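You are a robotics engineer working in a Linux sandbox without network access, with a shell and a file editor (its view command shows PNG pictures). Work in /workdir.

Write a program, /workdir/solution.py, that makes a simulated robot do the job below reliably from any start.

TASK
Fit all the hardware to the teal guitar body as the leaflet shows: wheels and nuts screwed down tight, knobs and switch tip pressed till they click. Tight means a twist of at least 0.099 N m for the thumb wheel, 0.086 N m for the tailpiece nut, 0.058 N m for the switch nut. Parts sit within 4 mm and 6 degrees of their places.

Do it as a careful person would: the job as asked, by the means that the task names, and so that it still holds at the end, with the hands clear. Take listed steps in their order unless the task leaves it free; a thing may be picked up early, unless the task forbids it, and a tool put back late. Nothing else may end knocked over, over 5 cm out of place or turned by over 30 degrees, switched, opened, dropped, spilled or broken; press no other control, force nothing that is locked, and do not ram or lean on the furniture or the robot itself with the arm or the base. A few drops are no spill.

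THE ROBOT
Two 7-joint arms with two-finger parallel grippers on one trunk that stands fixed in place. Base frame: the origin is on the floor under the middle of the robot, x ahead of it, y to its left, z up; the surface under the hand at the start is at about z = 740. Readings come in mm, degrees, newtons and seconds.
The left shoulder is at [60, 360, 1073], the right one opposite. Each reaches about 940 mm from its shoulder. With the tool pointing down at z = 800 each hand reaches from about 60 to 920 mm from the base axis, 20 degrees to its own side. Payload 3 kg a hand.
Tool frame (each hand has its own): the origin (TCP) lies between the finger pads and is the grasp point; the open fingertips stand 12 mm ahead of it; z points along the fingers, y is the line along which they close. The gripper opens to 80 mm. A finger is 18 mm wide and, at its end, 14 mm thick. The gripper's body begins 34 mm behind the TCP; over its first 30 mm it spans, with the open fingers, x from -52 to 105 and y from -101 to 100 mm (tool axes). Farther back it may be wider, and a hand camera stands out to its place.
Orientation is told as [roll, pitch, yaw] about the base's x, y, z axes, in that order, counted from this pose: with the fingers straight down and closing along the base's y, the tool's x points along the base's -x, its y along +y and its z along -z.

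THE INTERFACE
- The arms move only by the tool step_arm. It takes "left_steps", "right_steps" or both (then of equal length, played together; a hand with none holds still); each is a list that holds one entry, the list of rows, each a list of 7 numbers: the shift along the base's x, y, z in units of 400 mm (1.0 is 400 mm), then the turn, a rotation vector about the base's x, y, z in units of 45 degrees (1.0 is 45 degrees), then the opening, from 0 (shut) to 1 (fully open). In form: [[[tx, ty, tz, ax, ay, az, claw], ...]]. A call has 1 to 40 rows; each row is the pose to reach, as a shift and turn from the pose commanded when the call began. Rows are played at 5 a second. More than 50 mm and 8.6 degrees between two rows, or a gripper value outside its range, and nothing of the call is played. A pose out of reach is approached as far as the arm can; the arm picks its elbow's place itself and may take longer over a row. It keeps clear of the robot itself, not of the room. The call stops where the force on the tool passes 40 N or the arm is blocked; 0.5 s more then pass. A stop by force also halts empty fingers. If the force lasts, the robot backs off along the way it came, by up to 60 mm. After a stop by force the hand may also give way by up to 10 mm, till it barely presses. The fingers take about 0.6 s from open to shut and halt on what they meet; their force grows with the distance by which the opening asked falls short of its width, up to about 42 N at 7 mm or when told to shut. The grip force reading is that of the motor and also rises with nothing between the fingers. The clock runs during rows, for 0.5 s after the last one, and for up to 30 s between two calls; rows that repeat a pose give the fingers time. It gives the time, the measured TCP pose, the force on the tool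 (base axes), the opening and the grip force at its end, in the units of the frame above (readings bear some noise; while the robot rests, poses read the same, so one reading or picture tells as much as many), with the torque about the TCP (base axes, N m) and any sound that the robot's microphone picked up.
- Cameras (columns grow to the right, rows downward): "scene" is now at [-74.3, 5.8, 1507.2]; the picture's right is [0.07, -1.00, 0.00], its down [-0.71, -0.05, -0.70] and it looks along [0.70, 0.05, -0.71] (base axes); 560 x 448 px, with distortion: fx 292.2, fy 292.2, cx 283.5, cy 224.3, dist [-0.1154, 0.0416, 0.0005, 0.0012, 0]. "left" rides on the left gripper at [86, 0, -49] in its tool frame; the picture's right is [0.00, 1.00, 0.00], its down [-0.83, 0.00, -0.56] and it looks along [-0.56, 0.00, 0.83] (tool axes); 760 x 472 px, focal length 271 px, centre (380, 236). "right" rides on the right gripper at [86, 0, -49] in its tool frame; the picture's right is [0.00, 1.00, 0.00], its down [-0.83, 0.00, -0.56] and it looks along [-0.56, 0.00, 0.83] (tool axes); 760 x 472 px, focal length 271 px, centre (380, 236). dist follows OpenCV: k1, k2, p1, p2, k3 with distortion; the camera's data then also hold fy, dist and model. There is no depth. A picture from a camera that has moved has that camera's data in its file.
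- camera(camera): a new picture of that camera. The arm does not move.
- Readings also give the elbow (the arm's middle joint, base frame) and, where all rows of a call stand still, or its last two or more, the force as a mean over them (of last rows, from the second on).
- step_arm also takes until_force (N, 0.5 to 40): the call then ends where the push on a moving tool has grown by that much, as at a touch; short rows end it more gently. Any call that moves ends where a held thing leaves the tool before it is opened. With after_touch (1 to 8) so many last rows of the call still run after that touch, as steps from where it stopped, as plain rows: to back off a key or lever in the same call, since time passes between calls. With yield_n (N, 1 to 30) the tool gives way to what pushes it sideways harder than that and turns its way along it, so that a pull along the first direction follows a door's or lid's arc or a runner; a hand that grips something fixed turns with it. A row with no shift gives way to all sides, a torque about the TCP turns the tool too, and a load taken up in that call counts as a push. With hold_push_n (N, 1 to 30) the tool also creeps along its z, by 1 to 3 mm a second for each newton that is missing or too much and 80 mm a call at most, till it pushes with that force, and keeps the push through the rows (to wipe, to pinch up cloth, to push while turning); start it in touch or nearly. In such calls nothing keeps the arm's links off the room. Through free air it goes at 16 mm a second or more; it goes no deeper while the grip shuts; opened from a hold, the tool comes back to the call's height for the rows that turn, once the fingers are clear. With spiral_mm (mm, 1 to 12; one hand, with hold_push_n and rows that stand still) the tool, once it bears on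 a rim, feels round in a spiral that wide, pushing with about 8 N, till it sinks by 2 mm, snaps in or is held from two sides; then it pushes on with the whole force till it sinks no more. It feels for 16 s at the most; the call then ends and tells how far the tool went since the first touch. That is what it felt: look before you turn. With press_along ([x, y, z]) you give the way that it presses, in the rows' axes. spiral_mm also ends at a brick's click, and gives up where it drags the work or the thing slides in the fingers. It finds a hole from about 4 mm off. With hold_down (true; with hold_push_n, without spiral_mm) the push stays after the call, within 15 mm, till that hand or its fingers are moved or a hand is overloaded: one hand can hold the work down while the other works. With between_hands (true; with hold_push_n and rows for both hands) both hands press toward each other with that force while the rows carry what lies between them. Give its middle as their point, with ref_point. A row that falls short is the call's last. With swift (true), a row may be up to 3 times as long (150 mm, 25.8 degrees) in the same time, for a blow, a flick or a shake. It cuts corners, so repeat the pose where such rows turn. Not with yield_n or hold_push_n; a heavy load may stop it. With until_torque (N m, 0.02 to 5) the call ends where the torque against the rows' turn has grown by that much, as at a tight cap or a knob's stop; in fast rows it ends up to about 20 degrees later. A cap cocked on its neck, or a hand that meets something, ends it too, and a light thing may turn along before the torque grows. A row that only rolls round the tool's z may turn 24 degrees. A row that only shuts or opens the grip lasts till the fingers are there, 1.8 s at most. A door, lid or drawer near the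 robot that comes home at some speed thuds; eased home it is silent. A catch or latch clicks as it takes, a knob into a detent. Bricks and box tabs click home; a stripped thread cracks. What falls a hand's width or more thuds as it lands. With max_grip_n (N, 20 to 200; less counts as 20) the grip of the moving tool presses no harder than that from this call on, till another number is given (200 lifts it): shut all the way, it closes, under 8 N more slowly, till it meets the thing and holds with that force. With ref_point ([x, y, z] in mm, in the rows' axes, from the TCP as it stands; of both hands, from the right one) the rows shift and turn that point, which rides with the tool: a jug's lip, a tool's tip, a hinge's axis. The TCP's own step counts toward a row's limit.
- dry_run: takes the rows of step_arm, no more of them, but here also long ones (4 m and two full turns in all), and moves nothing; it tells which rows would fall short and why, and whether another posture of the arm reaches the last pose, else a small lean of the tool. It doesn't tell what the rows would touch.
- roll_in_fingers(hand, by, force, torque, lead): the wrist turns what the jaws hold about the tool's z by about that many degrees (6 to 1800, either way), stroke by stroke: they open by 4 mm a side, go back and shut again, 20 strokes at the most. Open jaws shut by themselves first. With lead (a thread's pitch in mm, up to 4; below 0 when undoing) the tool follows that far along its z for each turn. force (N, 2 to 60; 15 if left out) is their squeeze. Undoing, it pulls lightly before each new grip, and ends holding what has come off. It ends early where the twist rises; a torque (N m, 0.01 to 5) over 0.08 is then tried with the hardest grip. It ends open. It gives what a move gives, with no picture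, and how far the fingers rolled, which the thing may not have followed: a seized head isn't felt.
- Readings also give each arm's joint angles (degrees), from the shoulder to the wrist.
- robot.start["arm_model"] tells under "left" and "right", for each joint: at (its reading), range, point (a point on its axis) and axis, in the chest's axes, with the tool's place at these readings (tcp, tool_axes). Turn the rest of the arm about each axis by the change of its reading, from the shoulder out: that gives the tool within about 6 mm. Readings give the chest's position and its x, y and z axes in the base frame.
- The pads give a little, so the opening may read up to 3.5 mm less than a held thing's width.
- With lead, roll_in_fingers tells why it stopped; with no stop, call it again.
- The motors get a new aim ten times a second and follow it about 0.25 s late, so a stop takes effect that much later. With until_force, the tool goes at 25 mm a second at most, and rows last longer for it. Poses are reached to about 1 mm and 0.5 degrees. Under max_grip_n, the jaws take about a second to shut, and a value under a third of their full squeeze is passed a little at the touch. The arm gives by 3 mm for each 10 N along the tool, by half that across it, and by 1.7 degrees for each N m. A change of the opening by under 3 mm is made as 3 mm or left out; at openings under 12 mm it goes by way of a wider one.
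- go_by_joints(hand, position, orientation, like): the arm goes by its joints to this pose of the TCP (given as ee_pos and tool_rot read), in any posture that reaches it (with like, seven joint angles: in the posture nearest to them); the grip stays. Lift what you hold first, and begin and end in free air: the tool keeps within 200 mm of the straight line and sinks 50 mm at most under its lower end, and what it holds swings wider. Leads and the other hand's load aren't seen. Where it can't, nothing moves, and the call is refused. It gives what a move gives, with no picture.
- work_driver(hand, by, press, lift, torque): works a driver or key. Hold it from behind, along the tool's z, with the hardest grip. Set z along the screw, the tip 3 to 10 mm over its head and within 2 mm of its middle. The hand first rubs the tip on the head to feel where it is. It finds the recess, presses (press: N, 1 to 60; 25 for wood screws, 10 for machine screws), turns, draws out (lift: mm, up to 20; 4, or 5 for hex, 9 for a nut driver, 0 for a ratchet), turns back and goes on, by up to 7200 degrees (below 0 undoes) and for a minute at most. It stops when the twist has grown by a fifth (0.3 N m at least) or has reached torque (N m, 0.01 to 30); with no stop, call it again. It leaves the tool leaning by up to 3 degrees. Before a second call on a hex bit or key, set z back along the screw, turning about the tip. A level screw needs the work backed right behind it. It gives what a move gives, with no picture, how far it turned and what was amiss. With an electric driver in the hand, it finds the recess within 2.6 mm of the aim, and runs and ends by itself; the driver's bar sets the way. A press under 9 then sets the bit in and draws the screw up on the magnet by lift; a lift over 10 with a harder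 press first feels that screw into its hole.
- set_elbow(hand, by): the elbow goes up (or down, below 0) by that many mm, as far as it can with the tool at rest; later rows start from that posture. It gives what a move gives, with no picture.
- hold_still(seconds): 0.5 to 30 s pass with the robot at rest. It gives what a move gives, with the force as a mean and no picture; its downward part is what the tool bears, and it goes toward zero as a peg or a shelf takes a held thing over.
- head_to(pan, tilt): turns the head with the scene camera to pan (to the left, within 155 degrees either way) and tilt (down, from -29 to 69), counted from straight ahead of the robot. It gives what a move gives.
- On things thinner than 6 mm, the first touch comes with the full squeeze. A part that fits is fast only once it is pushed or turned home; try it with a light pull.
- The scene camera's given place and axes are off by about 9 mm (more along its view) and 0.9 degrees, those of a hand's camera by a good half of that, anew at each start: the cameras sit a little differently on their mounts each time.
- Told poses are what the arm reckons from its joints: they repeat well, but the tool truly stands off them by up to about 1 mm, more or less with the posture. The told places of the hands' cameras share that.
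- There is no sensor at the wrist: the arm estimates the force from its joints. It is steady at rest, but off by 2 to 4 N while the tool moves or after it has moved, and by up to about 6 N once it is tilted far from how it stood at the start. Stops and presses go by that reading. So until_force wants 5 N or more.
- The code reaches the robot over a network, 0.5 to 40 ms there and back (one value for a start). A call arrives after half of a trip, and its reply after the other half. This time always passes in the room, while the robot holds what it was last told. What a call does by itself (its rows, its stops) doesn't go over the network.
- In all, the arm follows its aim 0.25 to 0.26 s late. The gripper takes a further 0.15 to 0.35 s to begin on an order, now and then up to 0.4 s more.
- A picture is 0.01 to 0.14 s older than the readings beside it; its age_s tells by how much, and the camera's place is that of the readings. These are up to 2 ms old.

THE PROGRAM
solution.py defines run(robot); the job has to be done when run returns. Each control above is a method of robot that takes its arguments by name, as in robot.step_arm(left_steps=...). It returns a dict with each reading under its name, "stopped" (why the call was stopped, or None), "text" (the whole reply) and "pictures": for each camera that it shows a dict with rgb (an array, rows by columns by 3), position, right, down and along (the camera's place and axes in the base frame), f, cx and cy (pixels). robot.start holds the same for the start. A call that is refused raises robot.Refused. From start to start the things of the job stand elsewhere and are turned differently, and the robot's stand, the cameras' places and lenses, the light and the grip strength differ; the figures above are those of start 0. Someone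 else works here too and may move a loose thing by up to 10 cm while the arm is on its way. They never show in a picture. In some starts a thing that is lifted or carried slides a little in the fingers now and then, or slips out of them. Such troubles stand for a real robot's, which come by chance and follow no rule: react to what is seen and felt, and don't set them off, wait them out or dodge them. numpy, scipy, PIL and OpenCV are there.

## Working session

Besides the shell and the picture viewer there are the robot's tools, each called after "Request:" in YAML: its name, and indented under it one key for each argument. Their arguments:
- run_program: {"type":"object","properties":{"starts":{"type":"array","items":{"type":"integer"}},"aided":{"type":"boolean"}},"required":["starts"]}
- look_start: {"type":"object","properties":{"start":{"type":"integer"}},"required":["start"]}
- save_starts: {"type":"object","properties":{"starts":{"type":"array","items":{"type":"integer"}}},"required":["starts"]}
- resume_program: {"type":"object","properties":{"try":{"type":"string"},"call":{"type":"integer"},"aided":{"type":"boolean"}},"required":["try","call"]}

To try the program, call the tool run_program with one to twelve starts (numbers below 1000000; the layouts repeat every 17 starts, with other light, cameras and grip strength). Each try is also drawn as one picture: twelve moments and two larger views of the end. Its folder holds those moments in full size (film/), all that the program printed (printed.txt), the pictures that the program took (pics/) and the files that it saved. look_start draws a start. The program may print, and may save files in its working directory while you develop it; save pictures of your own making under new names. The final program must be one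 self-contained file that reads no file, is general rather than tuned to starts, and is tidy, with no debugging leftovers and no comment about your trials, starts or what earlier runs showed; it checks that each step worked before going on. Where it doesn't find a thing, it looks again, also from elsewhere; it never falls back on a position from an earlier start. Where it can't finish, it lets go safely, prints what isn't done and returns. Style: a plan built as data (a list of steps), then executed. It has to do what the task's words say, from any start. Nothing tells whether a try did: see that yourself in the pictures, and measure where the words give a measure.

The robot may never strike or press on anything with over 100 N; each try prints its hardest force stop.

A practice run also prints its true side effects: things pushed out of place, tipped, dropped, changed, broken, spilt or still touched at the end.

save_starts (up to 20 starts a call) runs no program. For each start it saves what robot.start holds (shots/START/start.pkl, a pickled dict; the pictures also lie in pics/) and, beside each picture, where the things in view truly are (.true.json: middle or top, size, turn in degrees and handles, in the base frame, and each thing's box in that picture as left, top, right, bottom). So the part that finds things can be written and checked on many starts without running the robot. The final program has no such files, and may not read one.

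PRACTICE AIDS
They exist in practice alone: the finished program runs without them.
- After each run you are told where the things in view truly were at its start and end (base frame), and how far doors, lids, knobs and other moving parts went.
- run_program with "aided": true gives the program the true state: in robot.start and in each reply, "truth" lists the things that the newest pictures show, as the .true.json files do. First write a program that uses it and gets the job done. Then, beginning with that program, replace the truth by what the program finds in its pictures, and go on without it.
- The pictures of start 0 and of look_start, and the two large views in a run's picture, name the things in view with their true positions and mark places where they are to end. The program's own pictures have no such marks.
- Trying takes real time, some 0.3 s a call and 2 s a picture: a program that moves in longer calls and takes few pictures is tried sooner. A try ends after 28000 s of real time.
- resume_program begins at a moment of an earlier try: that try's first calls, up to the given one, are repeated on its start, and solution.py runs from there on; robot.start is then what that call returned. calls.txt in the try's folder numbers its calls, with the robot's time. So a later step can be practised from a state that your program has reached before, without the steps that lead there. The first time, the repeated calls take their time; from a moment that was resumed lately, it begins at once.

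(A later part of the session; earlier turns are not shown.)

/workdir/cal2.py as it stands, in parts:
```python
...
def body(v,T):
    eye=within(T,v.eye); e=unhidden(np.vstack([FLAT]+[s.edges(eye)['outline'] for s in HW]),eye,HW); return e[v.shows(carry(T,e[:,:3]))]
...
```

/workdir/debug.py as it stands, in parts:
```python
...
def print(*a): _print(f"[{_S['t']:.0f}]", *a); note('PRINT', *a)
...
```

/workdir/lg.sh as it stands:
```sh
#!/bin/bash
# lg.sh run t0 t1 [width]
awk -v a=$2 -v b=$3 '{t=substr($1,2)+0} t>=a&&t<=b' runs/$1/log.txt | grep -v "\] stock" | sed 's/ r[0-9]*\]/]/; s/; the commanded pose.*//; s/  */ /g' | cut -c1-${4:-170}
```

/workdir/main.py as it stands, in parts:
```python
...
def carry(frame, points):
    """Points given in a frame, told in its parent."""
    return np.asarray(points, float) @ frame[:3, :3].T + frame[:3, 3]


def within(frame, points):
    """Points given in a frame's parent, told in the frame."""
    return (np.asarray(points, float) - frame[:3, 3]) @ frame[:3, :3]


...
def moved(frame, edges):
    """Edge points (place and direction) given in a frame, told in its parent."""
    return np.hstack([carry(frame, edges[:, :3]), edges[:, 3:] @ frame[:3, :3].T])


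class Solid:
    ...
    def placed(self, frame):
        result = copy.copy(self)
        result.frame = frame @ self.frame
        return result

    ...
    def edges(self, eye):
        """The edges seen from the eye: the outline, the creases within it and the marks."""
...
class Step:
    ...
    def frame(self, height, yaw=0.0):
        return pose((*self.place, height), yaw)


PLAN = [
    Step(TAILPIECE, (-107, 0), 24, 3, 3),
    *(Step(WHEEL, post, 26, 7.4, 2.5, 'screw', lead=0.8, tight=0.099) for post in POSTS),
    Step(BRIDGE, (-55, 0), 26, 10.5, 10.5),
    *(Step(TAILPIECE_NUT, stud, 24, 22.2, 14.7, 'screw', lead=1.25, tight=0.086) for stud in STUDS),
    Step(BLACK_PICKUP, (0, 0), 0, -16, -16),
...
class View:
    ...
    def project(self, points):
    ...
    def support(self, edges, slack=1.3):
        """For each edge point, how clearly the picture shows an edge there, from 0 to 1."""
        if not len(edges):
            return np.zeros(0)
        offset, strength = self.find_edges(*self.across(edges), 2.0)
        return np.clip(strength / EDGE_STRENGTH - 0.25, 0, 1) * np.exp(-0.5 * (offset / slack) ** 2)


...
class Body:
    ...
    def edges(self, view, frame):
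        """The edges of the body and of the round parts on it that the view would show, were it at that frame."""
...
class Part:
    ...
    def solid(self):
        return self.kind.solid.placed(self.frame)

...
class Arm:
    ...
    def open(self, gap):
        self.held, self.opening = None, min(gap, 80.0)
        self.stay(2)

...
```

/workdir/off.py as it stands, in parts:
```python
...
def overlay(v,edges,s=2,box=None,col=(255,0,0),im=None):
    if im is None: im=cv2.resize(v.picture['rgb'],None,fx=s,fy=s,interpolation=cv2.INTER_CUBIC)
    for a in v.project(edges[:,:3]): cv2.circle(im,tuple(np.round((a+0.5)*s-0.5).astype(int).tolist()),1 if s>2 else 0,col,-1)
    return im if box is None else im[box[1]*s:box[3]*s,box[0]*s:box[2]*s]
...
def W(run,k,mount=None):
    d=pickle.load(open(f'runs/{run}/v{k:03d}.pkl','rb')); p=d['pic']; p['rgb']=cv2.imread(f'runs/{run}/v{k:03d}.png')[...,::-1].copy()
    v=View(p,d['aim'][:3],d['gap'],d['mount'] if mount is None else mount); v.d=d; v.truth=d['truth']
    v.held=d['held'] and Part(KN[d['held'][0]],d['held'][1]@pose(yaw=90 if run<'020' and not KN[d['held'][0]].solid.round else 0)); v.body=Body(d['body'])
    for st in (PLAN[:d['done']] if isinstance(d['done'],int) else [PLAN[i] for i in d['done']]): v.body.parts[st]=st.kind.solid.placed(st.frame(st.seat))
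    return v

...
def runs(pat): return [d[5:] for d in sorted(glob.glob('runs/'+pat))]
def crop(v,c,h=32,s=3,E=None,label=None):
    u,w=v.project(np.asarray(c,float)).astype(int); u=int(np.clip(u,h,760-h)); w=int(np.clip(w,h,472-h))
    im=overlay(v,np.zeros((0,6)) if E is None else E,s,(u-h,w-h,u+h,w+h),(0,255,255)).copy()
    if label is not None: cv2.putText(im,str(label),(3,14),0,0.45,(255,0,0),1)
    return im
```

```bash
cd /workdir; cat > /tmp/v.py <<'E'
from off import *
import sys
v=W('027_start29',98); b=v.body
st=PLAN[10]; b.doubtful=[st.kind.solid.placed(st.frame(0))]
E=moved(b.frame,b.edges(v,b.frame)); s=v.support(E); print(len(E),s.mean(),s.sum())
im=overlay(v,E[s>0.5],2,None,(0,255,0)); im=overlay(v,E[s<=0.5],2,None,(255,0,0),im)
cv2.imwrite('v/a.png',im[...,::-1])
E
python /tmp/v.py 2>&1 || PYTHONPATH=. python /tmp/v.py; grep -n "look [0-9]" runs/027_start31/log.txt | awk '{t=substr($1,index($1,"[")+1)+0} (t>500&&t<560)||(t>810&&t<870)' | cut -c1-120
```

```text
237 0.4020480322524142 95.28538364382217
105:[516 #284 r996] look 26 left [531.7   6.8 899.3   0.1  10. ] [ 30  24   6 112   4  53  33]
107:[525 #290 r1007] look 27 right [ 533.1 -132.6  900.2    0.3   10.2] [ 21  15   4 125   4  50  21]
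110:[539 #294 r1032] look 28 right [557.2  43.9 836.3 -60.2   0. ] [ 45  34  -6 106   6  40  96]
113:[542 #298 r1038] look 29 right [557.   42.7 837.   12.1   0.2] [ 32  34   7 107  -6  40  31]
116:[547 #302 r1045] look 30 right [557.7  44.1 836.4 156.3   0. ] [  8  40  33 105 -31  44 -98]
119:[553 #306 r1053] look 31 right [485.   -0.9 916.8  -0.3   9.6] [ 24  17  15 119   2  52  38]
120:[555 #310 r1056] look 32 right [ 556.5 -100.   889.7    0.2   25.1] [ 15  28  11 105   6  70  22]
175:[818 #466 r1650] look 53 left [532.1   6.4 900.2   0.2  10.2] [ 27  24   9 111   3  54  34]
177:[827 #472 r1660] look 54 right [ 534.2 -133.1  899.5   -0.3   10.3] [ 17  15   7 125   3  50  23]
181:[844 #477 r1690] look 55 right [ 540.1 -130.7  836.1   -0.5   -0.2] [ 20  20   5 131  -4  28  28]
185:[859 #487 r1707] look 56 left [532.8   6.7 898.7   0.3   9.7] [ 28  24   8 112   3  53  34]
187:[869 #493 r1717] look 57 right [ 533.9 -133.5  900.    -0.     9.9] [ 17  15   8 125   3  49  23]
```

View /workdir/v/a.png

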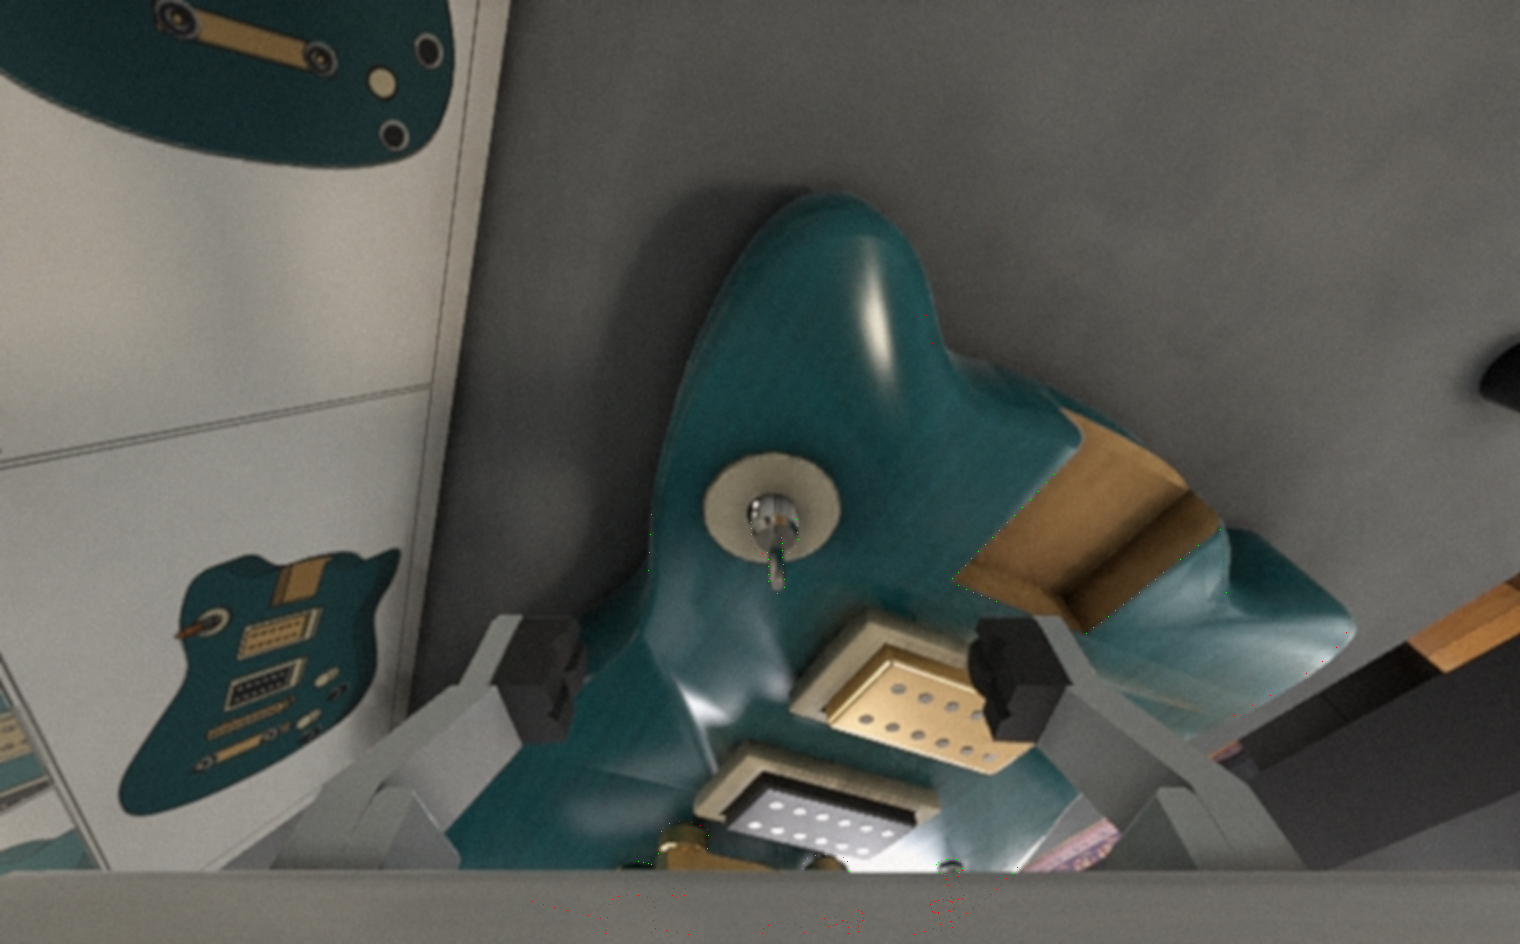

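```bash
cd /workdir; cat > /tmp/v.py <<'E'
from off import *
v=W('027_start29',98); print(v.d['mount'])
for x,z in ((23,-37),(23,-34),(23,-35),(25,-34)): print(x,z,v.project(carry(v.tool,[(x,0,z)])))
g=v.picture['rgb'][:,300:460].astype(float).mean((1,2)); print(np.argmax(np.abs(np.diff(g[400:])))+400)
for r in runs('027_*')+runs('026_*'):
    for l in open(f'runs/{r}/log.txt'):
        if 'calibrated' in l: print(r,l.split(']',1)[1][:70].strip())
ims=[]
for k in (26,27,53,54):
    v=W('027_start31',k); ims.append(crop(v,(487,-128,787),70,3,label=k))
print([ (t['name'],t['centre'],t.get('tilt')) for t in v.truth if 'nut' in t['name']])
cv2.imwrite('v/a.png',np.hstack(ims)[...,::-1])
E
PYTHONPATH=. python /tmp/v.py; grep -h "stock" runs/027_start31/log.txt | sed -n 3,5p | grep -o "('tailpiece nut[^)]*)"
```

```text
('tailpiece nut', 0, 319.0, -118.0, 745.0, 0.69)
('tailpiece nut', 90, 540.0, -131.0, 777.0, 0.47)
('tailpiece nut', 0, 319.0, -118.0, 745.0, 0.69)
('tailpiece nut', 90, 540.0, -131.0, 777.0, 0.47)
('tailpiece nut', 90, 563.0, 190.0, 751.0, 0.35)Traceback (most recent call last):
  File "/tmp/v.py", line 1, in <module>
    from off import *
  File "/workdir/off.py", line 1, in <module>
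    from main import *
  File "/workdir/main.py", line 11, in <module>
    import cv2
ModuleNotFoundError: No module named 'cv2'
```

View /workdir/v/a.png

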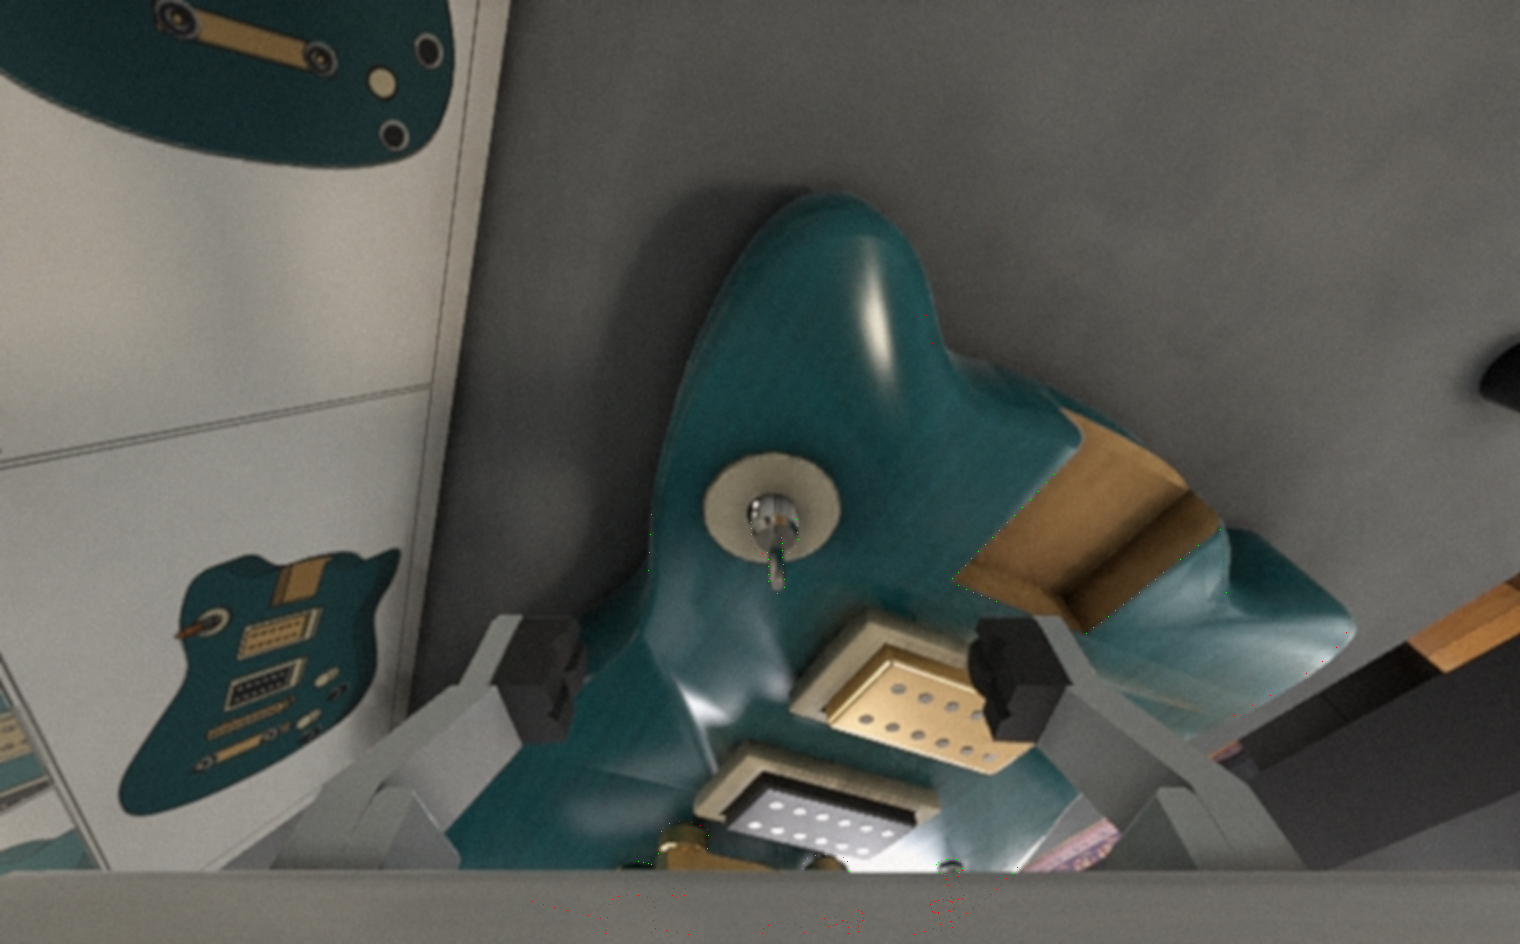

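```bash
cd /workdir; python /tmp/v.py
```

```text
[ -3.68   3.94 -12.8    0.39  -0.    -0.03]
23 -37 [[396.62 431.23]]
23 -34 [[395.92 415.66]]
23 -35 [[396.14 420.7 ]]
25 -34 [[396.23 411.44]]
436
027_start29 calibrated left [ 1.7  3.3 -5.6  0.3 -0.1  0. ] 0.88 [575.2   2.7 782
027_start29 calibrated right [ -3.7   3.9 -12.8   0.4  -0.   -0. ] 0.84 [575.3
027_start30 calibrated left [ 0.9  1.5 -1.4  0.3 -0.1  0.1] 0.87 [451.  -63.7 782
027_start30 calibrated right [  2.2   0.7 -12.8  -0.    0.3   0.4] 0.88 [449.7 -6
027_start31 calibrated left [ 4.  -1.4 -7.3 -0.3  0.3  0.5] 0.88 [517.  -63.1 783
027_start31 calibrated right [ 6.   3.3 -6.1  0.3 -0.5 -0.1] 0.84 [516.  -63.  78
027_start32 calibrated left [ 2.7 -4.5 -3.4 -0.2  0.7 -0. ] 0.82 [619.  -59.9 782
027_start32 calibrated right [ 0.7  1.2 -0.2 -0.2 -0.1  0.2] 0.90 [618.7 -60.3 78
027_start33 calibrated left [ 2.9 -3.4  8.1 -0.2  0.3  0.2] 0.86 [517.3 -83.9 781
027_start33 calibrated right [ 0.1 -4.6 -1.  -0.1  0.7  0. ] 0.88 [517.1 -84.5 78
027_start34 calibrated left [-1.3  1.4  2.   0.4 -0.   0.2] 0.88 [619.7  75.7 782
027_start34 calibrated right [ 5.7  5.8  1.7 -0.1  0.1 -0.1] 0.91 [620.4  75.6 78
026_start17 calibrated left [ 4.5  2.4  8.7  0.4  0.2 -0.5] 0.89 [618.9  76.9 781
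026_start17 calibrated right [-2.  -3.2 -8.9  0.   0.3  0.3] 0.86 [619.3  75.9 78
026_start18 calibrated left [ 2.  -2.  -7.3  0.4  0.1 -0.2] 0.83 [653.6  79.7 782
026_start18 calibrated right [-1.6  3.6  4.7 -0.  -0.2 -0.1] 0.85 [653.5  79.4 78
026_start19 calibrated left [-5.4  1.4 -2.4 -0.   0.2  0.4] 0.87 [459.5 -10.6 782
026_start19 calibrated right [-0.2 -1.4 -1.6  0.3 -0.2  0.3] 0.83 [459.5 -10.7 78
026_start20 calibrated left [ 2.8 -4.  -2.1  0.1  0.5 -0.2] 0.89 [497.1 -14.9 782
026_start20 calibrated right [-0.9  3.5 -0.7 -0.  -0.3  0.2] 0.89 [497.6 -14.6 78
026_start21 calibrated left [ 3.2 -0.5 -3.   0.3  0.4  0. ] 0.87 [495.9  10.7 782
026_start21 calibrated right [ 2.2  2.2 -4.1 -0.5 -0.1 -0.7] 0.79 [496.   10.6 78
026_start22 calibrated left [-0.5  2.4 -8.7 -0.6 -0.1 -0.3] 0.86 [462.7 -57.6 782
026_start22 calibrated right [  0.   -1.7 -12.8  -0.    0.1  -0.7] 0.84 [462.5 -5
026_start23 calibrated left [ 0.7  0.6 -1.9  0.2  0.2 -0.2] 0.85 [479.3 -58.1 782
026_start23 calibrated right [ 1.4  6.3  4.1 -0.7  0.3 -0.2] 0.83 [479.3 -58.1 78
026_start24 calibrated left [ 2.9 -1.6  5.6  0.1  0.1  0.5] 0.89 [566.  -12.7 782
026_start24 calibrated right [9.9 0.2 4.9 0.5 0.1 0.2] 0.89 [566.1 -13.  782.4] -
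026_start25 calibrated left [ 5.1 -0.7 -2.1 -0.3 -0.2 -0.2] 0.89 [440.3 -22.1 782
026_start25 calibrated right [-2.1 -4.  -5.6  0.1  0.2 -0.1] 0.90 [440.2 -21.3 78
026_start26 calibrated left [ 3.3 -7.6  7.8  0.7 -0.1  0.3] 0.88 [551.3  11.8 782
026_start26 calibrated right [-1.3  3.2  2.8  0.2  0.2  0.2] 0.87 [551.1  12.7 78
026_start27 calibrated left [ 3.   0.2 -5.   0.   0.1 -0.3] 0.87 [560.5 -12.6 783
026_start27 calibrated right [ 4.3  4.4 -1.  -0.   0.1  0.6] 0.88 [560.2 -11.9 78
026_start28 calibrated left [ 2.  -2.2  0.1 -0.5  0.2 -0.3] 0.83 [665.4  88.4 782
026_start28 calibrated right [-3.5 -1.2 -3.3  0.3 -0.3 -0. ] 0.87 [665.3  87.5 78
[('tailpiece nut', [487.0, -128.0, 787.0], 0), ('tailpiece nut', [556.0, 44.0, 802.0], 0)]
```

View /workdir/v/a.png

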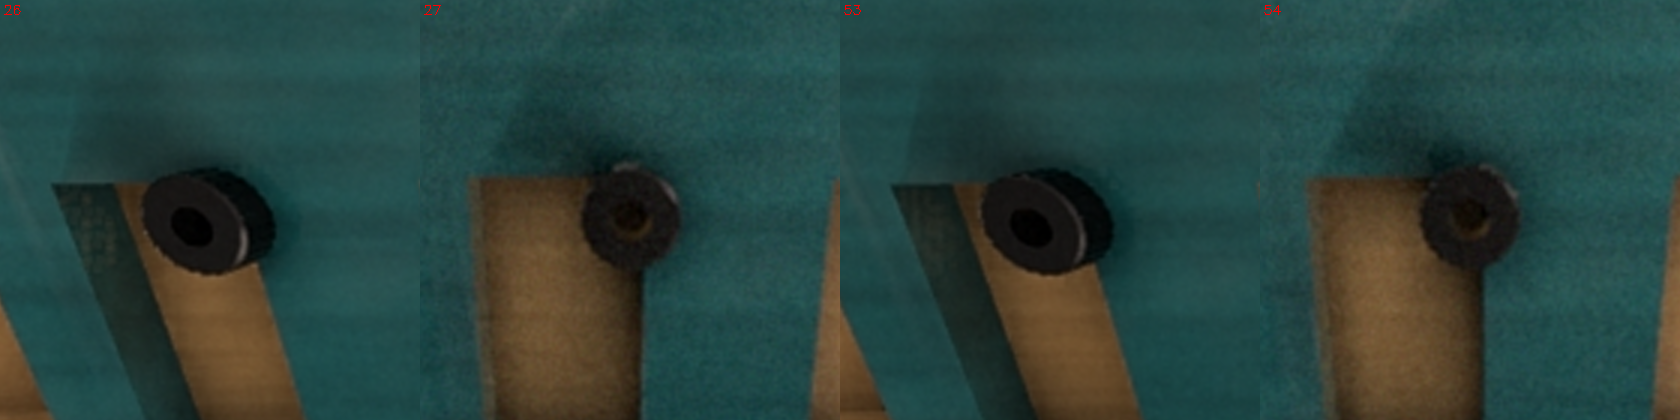

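```bash
cd /workdir; ./lg.sh 027_start34 1215 1600 220 | grep -v "track\|body anew" | head -70; python - <<'E'
from off import *
seen=set()
for k in range(1,400):
    try: v=W('027_start34',k)
    except Exception: continue
    for t in v.truth or []:
        if 'switch nut' in t['name'] and tuple(t['centre']) not in seen: seen.add(tuple(t['centre'])); print(k,t, within(v.body.frame,t['centre']) if v.body.frame is not None else '')
E
```

```text
[1221 #738] look 79 right [ 730.6 -146. 794.6 44.8 0.1] [ -9 55 34 86 -37 50 -8]
[1221 #738] inspect switch nut [ 730.1 -145.5 744. ] [-0.5 0.1 0. ] 0.67 [('switch nut', 0.67), ('thumb wheel', 0.0), ('tailpiece nut', 0.42), ('cream knob', 0.0), ('black knob', 0.12)]
[1226 #740] took switch nut [-0. -0.5 -0.2 0.3 0.1] 19.90
[1230 #743] DROPPED switch nut [583.5 114.8 837.6 -11.8 -0.1]
[1232 #744] PRINT switch nut: the switch nut has left the fingers; looking again
[1242 #750] look 80 left [634.9 5.7 899.7 0.3 10. ] [25 38 6 88 1 63 30]
[1244 #754] look 81 left [635.9 144.9 900. 0.1 9.9] [ 16 28 4 104 2 57 19]
[1256 #758] look 82 left [534.5 200.5 837. -51.7 0.3] [ 8 17 10 137 -7 27 -28]
[1256 #758] in place switch nut 0.41 [ 0.1 -0.2 1.9]
[1260 #762] look 83 left [ 534.3 200.6 836.5 -135.4 0.1] [ -6 18 22 137 -16 27 -106]
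[1260 #762] in place switch nut 0.40 [-0.1 -0.1 1.9]
[1265 #766] look 84 left [533.8 200.9 836.3 7.8 -0.3] [ 20 16 -1 138 1 25 26]
[1265 #766] in place switch nut 0.32 [-0.2 -0. 1.8]
[1267 #770] look 85 left [548.9 165. 917.1 0.6 10.2] [ 19 13 2 124 3 52 19]
[1269 #774] look 86 left [620.2 65. 888.9 -0.5 24.8] [21 40 5 84 7 78 22]
[1284 #778] look 87 left [634.9 4.9 900.1 0.1 10.2] [27 38 4 88 3 63 29]
[1287 #782] look 88 left [635.9 145.8 899.1 0.1 9.7] [ 18 28 2 104 3 57 18]
[1304 #786] look 89 left [634.7 4.7 899.8 0.2 10.2] [27 38 5 87 2 64 30]
[1307 #790] look 90 left [636. 145.1 899.3 0.1 10.2] [ 18 28 2 104 3 58 18]
[1307 #790] way switch nut [629. 22.1 810.6] 90 left Grip(turn=270, pitch=0, skew=0, along=0, room=7, righting=0, wall=0, rise=6) [561.8 326.4 756.2 -60. 7.6]
[1325 #795] look 91 left [628.6 22.6 858.5 -0.8 0.2] [ 28 35 2 101 -2 44 31]
[1325 #795] inspect switch nut [630.2 22.9 811.2] [1.2 0.8 0.6] 0.78 [('switch nut', 0.78)]
[1329 #797] took switch nut [ 0. -1.3 0.7 -0.1 -0.3] 3.20
[1330 #798] PRINT switch nut: the fingers did not get hold of the switch nut; looking again
[1333 #803] look 92 left [634.5 5.7 899.4 0. 10. ] [26 38 5 88 2 63 29]
[1336 #807] look 93 left [635.9 145. 899.2 -0. 10.1] [ 18 28 2 104 2 58 18]
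[1348 #811] look 94 left [533.6 200.9 837. -51.7 0.2] [ 9 17 9 137 -6 26 -29]
[1348 #811] in place switch nut 0.39 [-0.1 -0.1 1.8]
[1352 #815] look 95 left [ 533.8 200.6 836.4 -135.6 0. ] [ -4 18 21 137 -14 27 -107]
[1352 #815] in place switch nut 0.36 [-0.1 -0.1 2. ]
[1357 #819] look 96 left [533.4 201.5 837.3 8.7 0. ] [ 22 16 -3 138 2 26 26]
[1357 #819] in place switch nut 0.36 [-0.2 -0.1 1.9]
[1360 #823] look 97 left [596.1 72.7 916.8 0. 10. ] [ 24 25 3 106 4 58 25]
[1369 #829] look 98 right [667.9 -28.1 889.6 -0.4 25.2] [ 9 58 29 59 -12 89 33]
[1373 #833] look 99 right [549.6 -14.4 916.6 0.1 9.9] [ 2 28 36 108 -12 57 42]
[1375 #837] look 100 right [ 620. -114.7 889.7 -0. 25.1] [ -4 41 31 90 -10 77 29]
[1389 #841] look 101 right [667.4 -62.8 916.4 0.1 9.9] [ 1 41 31 86 -16 67 35]
[1391 #845] look 102 right [ 737.6 -161.9 889.3 -0. 25.2] [ 4 65 25 43 -15 99 21]
[1398 #849] look 103 right [ 550.2 -275.2 916.4 0.1 9.9] [-24 11 33 130 -6 51 13]
[1400 #853] look 104 right [ 619.8 -374.3 889.5 -0.2 24.7] [-23 32 25 102 -13 74 8]
[1405 #857] look 105 right [ 793.2 -276.3 916.9 0.2 10.3] [ -7 55 24 59 -18 80 14]
[1407 #861] look 106 right [ 733.3 -348. 889.4 -0. 24.9] [-13 54 22 64 -16 91 8]
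[1411 #865] look 107 right [740.7 -76.7 916.4 -0.2 10. ] [ 7 54 26 61 -17 78 30]
[1415 #869] look 108 right [ 733.3 -180.7 889.3 -0. 25.1] [ 1 61 24 51 -13 95 20]
[1426 #875] look 109 left [793.9 267.7 916.8 -0.1 9.9] [12 53 -8 59 7 79 4]
[1428 #879] look 110 left [733. 213.5 889.6 -0.2 24.7] [14 56 -5 57 9 92 8]
[1432 #883] look 111 left [793.3 509.8 916.8 0.1 10.3] [ -5 56 -12 53 8 82 -14]
[1435 #887] look 112 left [733.2 379.9 888.7 0.4 24.9] [ 5 52 -10 64 7 90 -4]
[1438 #891] look 113 left [549.8 525.5 916.7 -0.2 10. ] [ 0 13 -18 126 1 52 -19]
[1440 #895] look 114 left [620.7 425.7 889.4 0.1 24.9] [ 5 30 -12 102 3 74 -9]
[1444 #899] look 115 left [549.3 265.8 917.5 -0.1 10.2] [ 16 9 -6 130 4 51 8]
[1446 #903] look 116 left [620.4 165. 888.7 -0.1 25. ] [20 34 -4 95 10 76 12]
[1456 #907] look 117 left [637.5 290.2 916.9 0.1 10. ] [ 15 22 -9 111 5 57 3]
[1459 #911] look 118 left [709. 190.1 888.7 0.2 25. ] [16 50 -4 66 9 88 10]
[1459 #911] way switch nut [733.3 236. 750. ] 90 left Grip(turn=180, pitch=0, skew=-35, along=0, room=7, righting=0, wall=0, rise=0.0) [ 589.4 327.1 753.3 -150. 0. ]
[1469 #916] look 119 left [ 732.9 235.9 794.7 -140.1 -0.3] [ -4 47 17 93 -18 43 -120]
[1469 #916] inspect switch nut [733. 236.8 750. ] [-0.3 0.8 0. ] 0.10 [('switch nut', 0.1)]
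[1475 #921] look 120 left [699.9 286.5 916.8 -0. 10.4] [11 32 -6 95 5 64 4]
[1478 #925] look 121 left [724.1 202.3 888.9 -0. 24.8] [13 53 -2 61 7 90 10]
[1482 #929] look 122 left [634.6 5.3 900.1 0.1 9.9] [31 38 -1 88 6 63 27]
[1486 #933] look 123 left [635.7 145.4 898.9 0. 10.1] [ 23 28 -4 104 6 58 16]
[1511 #937] look 124 left [634.2 5.4 899.6 0. 10.1] [30 38 0 88 6 63 27]
[1513 #941] look 125 left [636.1 144.9 899.2 0.1 10.1] [ 22 28 -3 104 5 58 16]
[1513 #941] way switch nut [684.7 219.7 792.6] 90 left Grip(turn=90, pitch=0, skew=0, along=0, room=7, righting=0, wall=0, rise=0.0) [ 589.4 327.1 753.3 -150. 0. ]
[1529 #946] look 126 left [684.6 219.8 837. 27.4 -0.2] [ 23 34 -11 107 10 40 34]
[1529 #946] inspect switch nut [680.5 219.5 792.6] [-4.1 -0.2 0. ] 0.41 [('switch nut', 0.0)]
[1532 #950] look 127 left [634.4 5.2 899.7 0.1 10.2] [31 38 0 88 6 64 27]
[1536 #954] look 128 left [636. 145.6 899.3 0.1 10.2] [ 22 28 -3 104 6 58 16]
[1563 #958] look 129 left [635.2 5.2 899.5 -0.2 9.8] [30 38 0 88 5 63 28]
[1565 #962] look 130 left [635.2 145.2 899.7 0.2 10.2] [ 22 28 -2 104 5 58 16]
14 {'name': 'switch nut', 'centre': [932.0, -291.0, 744.0], 'size': [21.0, 21.0, 8.0], 'yaw': 129.0, 'tilt': 0, 'foot_top_z': [740.0, 748.0]} [-365.19 -314.47  -38.69]
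195 {'name': 'switch nut', 'centre': [637.0, 6.0, 793.0], 'size': [21.0, 21.0, 8.0], 'yaw': -180.0, 'tilt': 90, 'foot_top_z': [778.0, 807.0]} [-69.63 -18.02  10.41]
209 {'name': 'switch nut', 'centre': [639.0, 2.0, 793.0], 'size': [21.0, 21.0, 8.0], 'yaw': 179.0, 'tilt': 90, 'foot_top_z': [778.0, 807.0]} [-68.79 -17.31  10.41]
237 {'name': 'switch nut', 'centre': [644.0, 3.0, 792.0], 'size': [21.0, 21.0, 8.0], 'yaw': 179.0, 'tilt': 90, 'foot_top_z': [778.0, 807.0]} [-67.8  -22.08   9.31]
```

```bash
cd /workdir; python - <<'E'
from off import *
R='027_start34'
ims=[crop(W(R,k),(632,14,800),50,4,label=k) for k in (80,81,89,91,92,93,122,123)]
cv2.imwrite('v/a.png',np.vstack([np.hstack(ims[:4]),np.hstack(ims[4:])])[...,::-1])
E
./lg.sh 027_start34 1600 2260 200 | grep "way\|inspect\|took\|PRINT" | cut -c1-200; grep -h stock runs/027_start34/log.txt | awk '{t=substr($1,2)+0} t>1235&&t<1520' | sed "s/('[a-z]* [kt][a-z]*'[^)]*),\? \?//g" | cut -c1-200
```

```text
[1710 #1075] way switch nut [733.4 236.4 750. ] 90 left Grip(turn=180, pitch=0, skew=-35, along=0, room=7, righting=0, wall=0, rise=0.0) [ 589.4 327.1 753.3 -150. 0. ]
[1720 #1080] inspect switch nut [733.5 237. 750. ] [ 0.1 0.6 -0. ] 0.14 [('switch nut', 0.14)]
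[1736 #1097] way switch nut [686.8 221.4 792.4] 90 left Grip(turn=90, pitch=0, skew=0, along=0, room=7, righting=0, wall=0, rise=0.0) [ 589.4 327.1 753.3 -150. 0. ]
[1752 #1102] inspect switch nut [687. 223.6 792.3] [ 0.2 2.2 -0. ] 0.41 [('switch nut', 0.0)]
[1757 #1110] way switch nut [643.7 234.9 780.5] 90 left Grip(turn=0, pitch=0, skew=0, along=0, room=7, righting=0, wall=0, rise=np.float64(18.0)) [568. 330.9 766.6 30. 25.2]
[1773 #1115] inspect switch nut [643.2 235.5 780. ] [-0.4 0.5 -0.5] 0.27 [('switch nut', 0.27)]
[1895 #1173] PRINT switch nut: the switch nut could not be picked up; looking again
[2063 #1293] way switch nut [569.1 169.8 792.6] 90 left Grip(turn=0, pitch=0, skew=-20, along=0, room=7, righting=0, wall=0, rise=0.0) [533.4 327.1 753.3 30. -0. ]
[2082 #1298] inspect switch nut [576.4 172.8 792.6] [7.3 3. 0. ] 0.41 [('switch nut', 0.41)]
[2082 #1298] way switch nut [576.4 172.8 792.6] 90 left Grip(turn=0, pitch=0, skew=-35, along=0, room=7, righting=0, wall=0, rise=0.0) [561.4 327.1 753.3 30. 0. ]
[2086 #1303] inspect switch nut [576.9 173.2 792.6] [ 0.5 0.4 -0. ] 0.42 [('switch nut', 0.42)]
[2090 #1305] took switch nut [-4.3 3.9 -0.9 0.4 0.9] 0.00
[2093 #1306] PRINT switch nut: the fingers did not get hold of the switch nut; looking again
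[2234 #1427] way switch nut [630.3 18.7 811.3] 90 left Grip(turn=270, pitch=0, skew=0, along=0, room=7, righting=0, wall=0, rise=6) [561.7 326.6 756.3 -60. 6. ]
[2252 #1432] inspect switch nut [630.2 19.6 810.7] [-0.2 0.8 -0.6] 0.77 [('switch nut', 0.77)]
[2257 #1434] took switch nut [-0.4 -2.2 -0.3 0.2 -0.3] 3.20
[2258 #1435] PRINT switch nut: the fingers did not get hold of the switch nut; looking again
[2258 #1435] PRINT FAILED the switch nut could not be fitted
[1244 #754 r2664] stock [('switch nut', 90, 637.0, 5.0, 792.0, 0.78), ]
[1269 #774 r2722] stock [('switch nut', 90, 637.0, 5.0, 792.0, 0.78), ]
[1287 #782 r2774] stock [('switch nut', 90, 637.0, 5.0, 793.0, 0.84), ]
[1307 #790 r2839] stock [('switch nut', 91, 629.0, 22.0, 811.0, 0.64), ]
[1336 #807 r2922] stock [('switch nut', 90, 685.0, 220.0, 793.0, 0.38)]
[1369 #829 r2995] stock [('switch nut', 90, 685.0, 220.0, 793.0, 0.38)]
[1375 #837 r3016] stock [('switch nut', 90, 701.0, -113.0, 750.0, 0.48)]
[1391 #845 r3053] stock [('switch nut', 90, 839.0, 36.0, 750.0, 0.36)]
[1400 #853 r3072] stock [('switch nut', 90, 839.0, 36.0, 750.0, 0.36)]
[1407 #861 r3089] stock [('switch nut', 90, 839.0, 36.0, 750.0, 0.36)]
[1415 #869 r3111] stock [('switch nut', 90, 839.0, 73.0, 750.0, 0.37)]
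[1428 #879 r3148] stock [('switch nut', 90, 840.0, 114.0, 750.0, 0.42)]
[1435 #887 r3164] stock [('switch nut', 90, 840.0, 114.0, 750.0, 0.42)]
[1440 #895 r3178] stock [('switch nut', 90, 840.0, 114.0, 750.0, 0.42)]
[1446 #903 r3199] stock [('switch nut', 90, 671.0, 240.0, 750.0, 0.61)]
[1459 #911 r3239] stock [('switch nut', 90, 733.0, 236.0, 750.0, 0.91), ]
[1478 #925 r3292] stock []
[1486 #933 r3325] stock [('switch nut', 90, 637.0, 6.0, 793.0, 0.8), ]
[1513 #941 r3416] stock [('switch nut', 90, 685.0, 220.0, 793.0, 0.42)]
```

View /workdir/v/a.png

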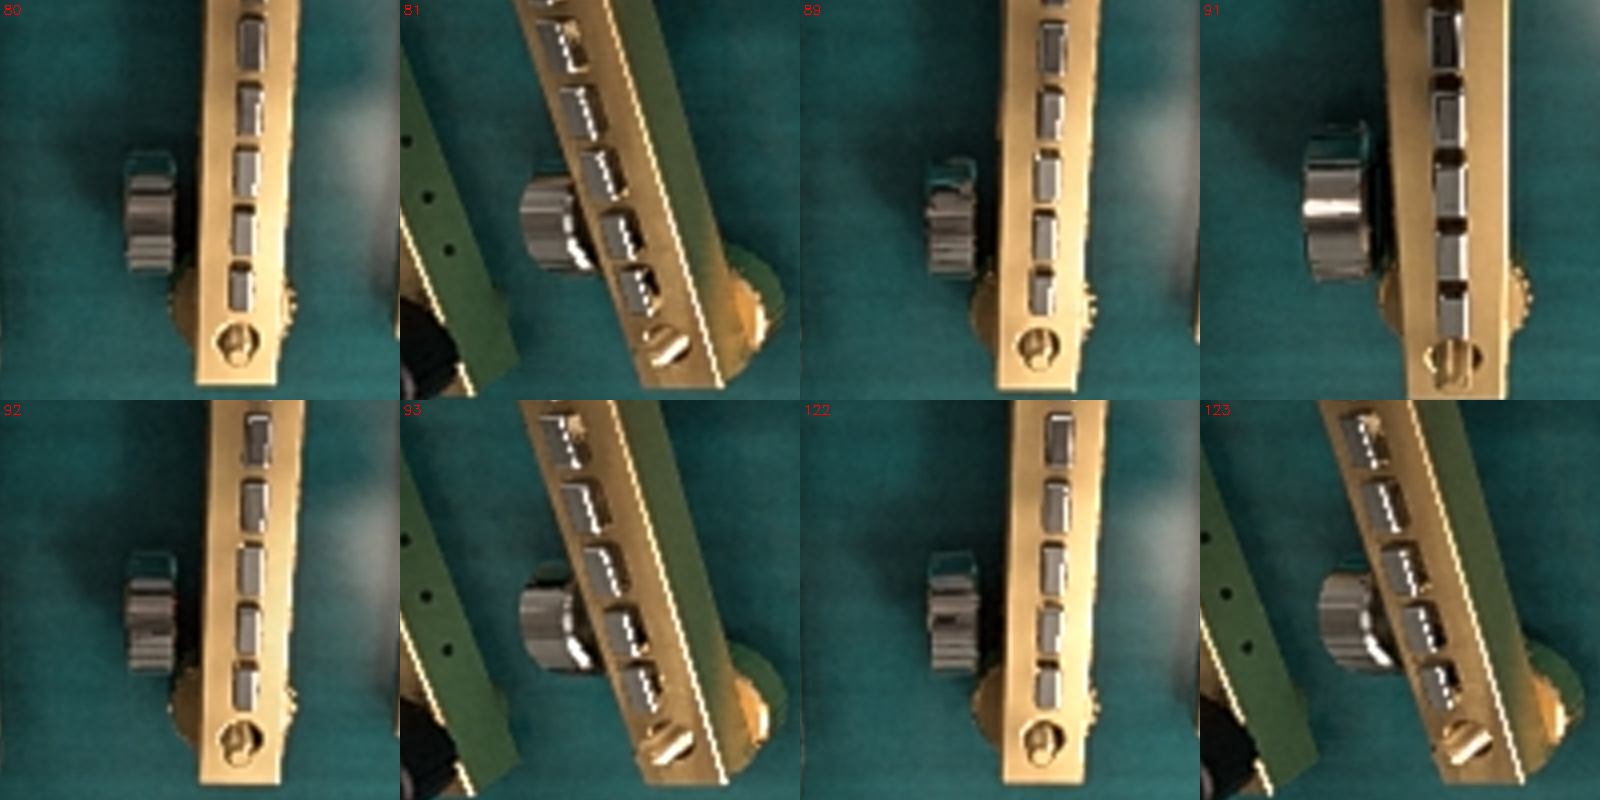

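```bash
cd /workdir; for r in runs/026_* runs/027_*; do echo $r $(tail -1 $r/log.txt) $(stat -c %w $r/log.txt | cut -c12-19) $(stat -c %y $r/log.txt | cut -c12-19); done; ./lg.sh 027_start30 860 1010 200 | grep -v "look [0-9]\|track\|anew"; ./lg.sh 027_start30 1615 1900 200 | grep -v "look [0-9]\|track\|anew";  ./lg.sh 027_start33 1360 1560 200 | grep -v "look [0-9]\|track\|anew"
```

```text
runs/026_start17 [1751 #1100 r5009] real 5009.17 23:44:23 01:07:52
runs/026_start18 [2230 #1531 r5889] real 5888.52 23:44:03 01:22:12
runs/026_start19 [1801 #1187 r5167] real 5166.98 23:44:00 01:10:07
runs/026_start20 [1790 #1118 r4578] real 4577.78 23:44:19 01:00:37
runs/026_start21 [1656 #1125 r4164] real 4163.91 23:44:22 00:53:46
runs/026_start22 [2462 #1460 r6237] real 6236.62 23:44:20 01:28:17
runs/026_start23 [1628 #1078 r5063] real 5063.38 23:43:37 01:08:00
runs/026_start24 [1715 #1115 r5287] real 5286.98 23:43:37 01:11:44
runs/026_start25 [2893 #1749 r6931] real 6930.64 23:43:36 01:39:07
runs/026_start26 [1409 #860 r4592] real 4591.94 23:43:36 01:00:08
runs/026_start27 [3106 #2014 r7507] real 7507.12 23:44:00 01:49:07
runs/026_start28 [3212 #2038 r7157] real 7157.15 23:44:02 01:43:19
runs/027_start29 [1629 #964 r3507] real 3506.82 02:20:36 03:19:03
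runs/027_start30 [2230 #1449 r6222] real 6221.57 02:20:36 04:04:17
runs/027_start31 [2602 #1565 r6031] real 6030.99 02:20:56 04:01:27
runs/027_start32 [1642 #1059 r4161] real 4160.65 02:20:56 03:30:17
runs/027_start33 [1953 #1245 r5504] real 5503.91 02:20:35 03:52:19
runs/027_start34 [2557 #1663 r7378] real 7378.31 02:20:36 04:23:34
[863 #480] inspect black pickup [384.5 285.6 755.2] [ 0.7 -0.5 -0.1] 0.88 [('black pickup', 0.88), ('gold pickup', 0.0)]
[868 #482] took black pickup [ 0.5 -0. 0.6 -0.1 0.1] 37.70
[869 #483] > step_arm stopped in row 5 (left hand): the held thing left the tool
[869 #483] PRINT black pickup: the black pickup has left the fingers; looking again
[878 #490] unwind right [-153.5, 64.3, 119.3, 156.8, -53.4, 77.1, 6.0]
[898 #500] in place black pickup 0.49 [ -0.4 0.5 -17.2]
[900 #504] in place black pickup 0.46 [ -0.5 0.8 -16.9]
[902 #508] in place black pickup 0.37 [ 0.1 0.6 -16.8]
[907 #512] in place black pickup 0.21 [ 0.3 0. -14.9]
[907 #512] PRINT black pickup: the black pickup is not seated; looking again
[934 #528] in place black pickup 0.52 [ -0.6 0.4 -17.2]
[936 #532] in place black pickup 0.47 [ -0.5 0.6 -16.5]
[937 #536] in place black pickup 0.43 [ 0.6 1.1 -17.7]
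[942 #540] in place black pickup 0.23 [ 0.2 0.4 -15.2]
[942 #540] PRINT black pickup: the black pickup is not seated; looking again
[957 #548] unwind right [-152.7, 66.2, 118.8, 156.9, -54.9, 78.4, 6.8]
[974 #558] in place black pickup 0.47 [ -0.5 0.6 -17.1]
[976 #562] in place black pickup 0.41 [ 0.1 0.8 -18.2]
[982 #566] in place black pickup 0.22 [ 0.2 0.3 -14.3]
[1619 #1015] took cream knob [-0.1 0.2 0.6 -0.2 -0.3] 23.90
[1622 #1018] > step_arm heard: thud
[1622 #1018] DROPPED cream knob [ 347.8 -210.6 841. -14. 9.6]
[1624 #1019] PRINT cream knob: the cream knob has left the fingers; looking again
[1654 #1035] in place cream knob 0.13 [-0.2 0. 2.8]
[1656 #1039] in place cream knob 0.15 [0.1 0.1 3.5]
[1661 #1043] in place cream knob 0.12 [0.2 0. 2.9]
[1674 #1055] which way cream knob 90 [0.7, -1]
[1674 #1055] way cream knob [ 368. -299.4 752.4] 90 right Grip(turn=180, pitch=0, skew=0, along=0, room=7, righting=0, wall=0, rise=0.0) [ 500.7 -297.2 755. 120. -0. ]
[1682 #1060] inspect cream knob [ 367.4 -299.4 752.4] [-0.6 0. 0. ] 0.83 [('cream knob', 0.79)]
[1686 #1062] took cream knob [-0. 0.2 -0.1 0.2 -0.1] 23.40
[1707 #1080] which way cream knob 90 [0.6, -1]
[1707 #1080] way cream knob [ 500.8 -297. 752.4] 90 right Grip(turn=0, pitch=50, skew=0.0, along=5, room=7, righting=90, wall=0, rise=0.0) [ 498.5 -297.2 755.9 -0. -30. ]
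[1714 #1085] inspect cream knob [ 500.5 -297. 752.5] [-0.3 -0. 0. ] 0.87 [('cream knob', 0.87)]
[1719 #1087] took cream knob [ 0.4 -0.4 0.1 -0.2 0.2] 23.70
[1726 #1091] > step_arm right hand out of reach, approached as far as the arm can: row 6 (row 6: joint 6 at its end (1 is at the shoulder); short by 4.0 mm and 0.0 degrees)
[1726 #1091] PRINT cream knob: something lies where a part was to be put down; looking again
[1767 #1121] in place cream knob 0.12 [-0.2 0.1 3.3]
[1770 #1125] in place cream knob 0.15 [-0.2 -0.2 2.7]
[1775 #1129] in place cream knob 0.14 [-0.1 0.1 2.7]
[1793 #1145] which way cream knob 0 [-1, 0.01]
[1793 #1145] way cream knob [ 559.6 -352.5 748.1] 0 right Grip(turn=0, pitch=0, skew=0, along=0, room=7, righting=0, wall=0, rise=0.0) None
[1793 #1145] unwind right [-137.7, -21.9, 141.6, 136.2, 28.4, 29.4, -199.1]
[1809 #1152] inspect cream knob [ 558.8 -352.6 748.1] [-0.8 -0.1 -0. ] 0.75 [('cream knob', 0.75), ('thumb wheel', 0.08), ('tailpiece nut', 0.0), ('switch nut', 0.21), ('black knob', 0.0)]
[1814 #1154] took cream knob [0.3 0.5 0. 0.1 0.3] 23.40
[1817 #1157] > step_arm heard: thud / stopped in row 5 (right hand): the held thing left the tool
[1817 #1157] PRINT cream knob: the cream knob has left the fingers; looking again
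[1844 #1173] in place cream knob 0.14 [ 0.1 -0. 2.9]
[1847 #1177] in place cream knob 0.13 [-0.1 -0. 3.3]
[1852 #1181] in place cream knob 0.14 [ 0.1 -0.1 3. ]
[1869 #1197] which way cream knob 0 [-1, 0.0]
[1869 #1197] way cream knob [ 552.7 -424.4 748.1] 0 right Grip(turn=0, pitch=0, skew=0, along=0, room=7, righting=0, wall=0, rise=0.0) None
[1877 #1202] inspect cream knob [ 551.8 -424.2 748.1] [-0.9 0.2 -0. ] 0.71 [('cream knob', 0.71), ('thumb wheel', 0.09), ('tailpiece nut', 0.0), ('switch nut', 0.26), ('black knob', 0.0)]
[1882 #1204] took cream knob [ 0.1 0.6 -0.4 0.1 -0.1] 23.90
[1888 #1209] hold 0.95 [-0.1 -0.1 0.1] [-0. 0.6 -0. ] 23.90
[1892 #1212] lowered True 4.38 [ 0.2 0.1 -0.1 -0. 0.1] -0.30
[1896 #1218] in place cream knob 0.81 [ 0. -0.4 4.3]
[1360 #831] inspect switch nut [ 703. -514.7 744. ] [-0.2 0.1 0. ] 0.65 [('switch nut', 0.65), ('thumb wheel', 0.36), ('tailpiece nut', 0.22), ('cream knob', 0.01), ('black knob', 0.11)]
[1364 #833] took switch nut [-0.4 -0.1 0.1 0.2 0. ] 19.80
[1368 #836] > step_arm heard: thud / stopped in row 5 (right hand): the held thing left the tool
[1368 #836] PRINT switch nut: the switch nut has left the fingers; looking again
[1392 #848] in place switch nut 0.36 [ 0. -0.1 1.8]
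[1397 #852] in place switch nut 0.47 [0.1 0.2 1.6]
[1402 #856] in place switch nut 0.41 [-0.1 0.3 1.6]
[1410 #864] way switch nut [ 740. -443.2 750. ] 90 right Grip(turn=180, pitch=0, skew=0, along=0, room=7, righting=0, wall=0, rise=0.0) [ 634.1 -409. 753.3 90. 0. ]
[1418 #869] inspect switch nut [ 739.8 -442.6 750. ] [-0.2 0.6 0. ] 0.65 [('switch nut', 0.61)]
[1423 #871] took switch nut [-0.4 0.3 -0.2 -0.5 -0.1] 19.80
[1439 #885] way switch nut [ 628.1 -409.9 750. ] 90 right Grip(turn=0, pitch=50, skew=0.0, along=5, room=7, righting=90, wall=0, rise=0.0) [ 602.1 -327.3 755.9 30. -30. ]
[1448 #890] inspect switch nut [ 628.8 -410.1 749.9] [ 0.7 -0.2 -0. ] 0.63 [('switch nut', 0.63)]
[1453 #892] took switch nut [ 0.1 -0.2 -0.2 0.1 0.2] 19.80
[1471 #906] way switch nut [ 604.9 -324.7 743.9] 0 right Grip(turn=30, pitch=0, skew=0, along=0, room=7, righting=0, wall=0, rise=0.0) None
[1479 #911] inspect switch nut [ 604.9 -324.8 743.9] [-0. -0. -0.] 0.65 [('switch nut', 0.65), ('thumb wheel', 0.29), ('tailpiece nut', 0.02), ('cream knob', 0.0), ('black knob', 0.05)]
[1484 #913] took switch nut [-0.3 0.4 0.8 0.3 -0.1] 19.60
[1489 #918] hold 0.82 [-0.5 -0.1 0. ] [ 0. 1. -0.] 19.60
[1493 #921] lowered True 6.87 [ 0.2 0.2 -1.1 0.2 0.3] -0.20
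[1497 #927] in place switch nut 0.45 [-0. -0.1 1.3]
[1497 #927] PRINT switch nut: the switch nut is not on its thread; looking again
[1520 #939] in place switch nut 0.42 [0.1 0.1 2. ]
[1525 #943] in place switch nut 0.37 [-0.2 -0. 2.1]
[1530 #947] in place switch nut 0.42 [ 0.1 -0. 1.5]
[1537 #955] way switch nut [ 598.4 -187. 787.2] 0 right Grip(turn=315, pitch=0, skew=0, along=0, room=7, righting=0, wall=0, rise=np.float64(12.0)) [ 491.9 -325. 756.1 0. -10.9]
[1547 #960] inspect switch nut [ 598.2 -187.4 788. ] [-0.2 -0.4 0.8] 0.68 [('switch nut', 0.68)]
[1551 #962] took switch nut [ 0.2 0.3 -0.1 0. -0.2] 19.40
[1560 #966] > step_arm stopped in row 18 (right hand): the force on the tool changed by as much as was asked
```

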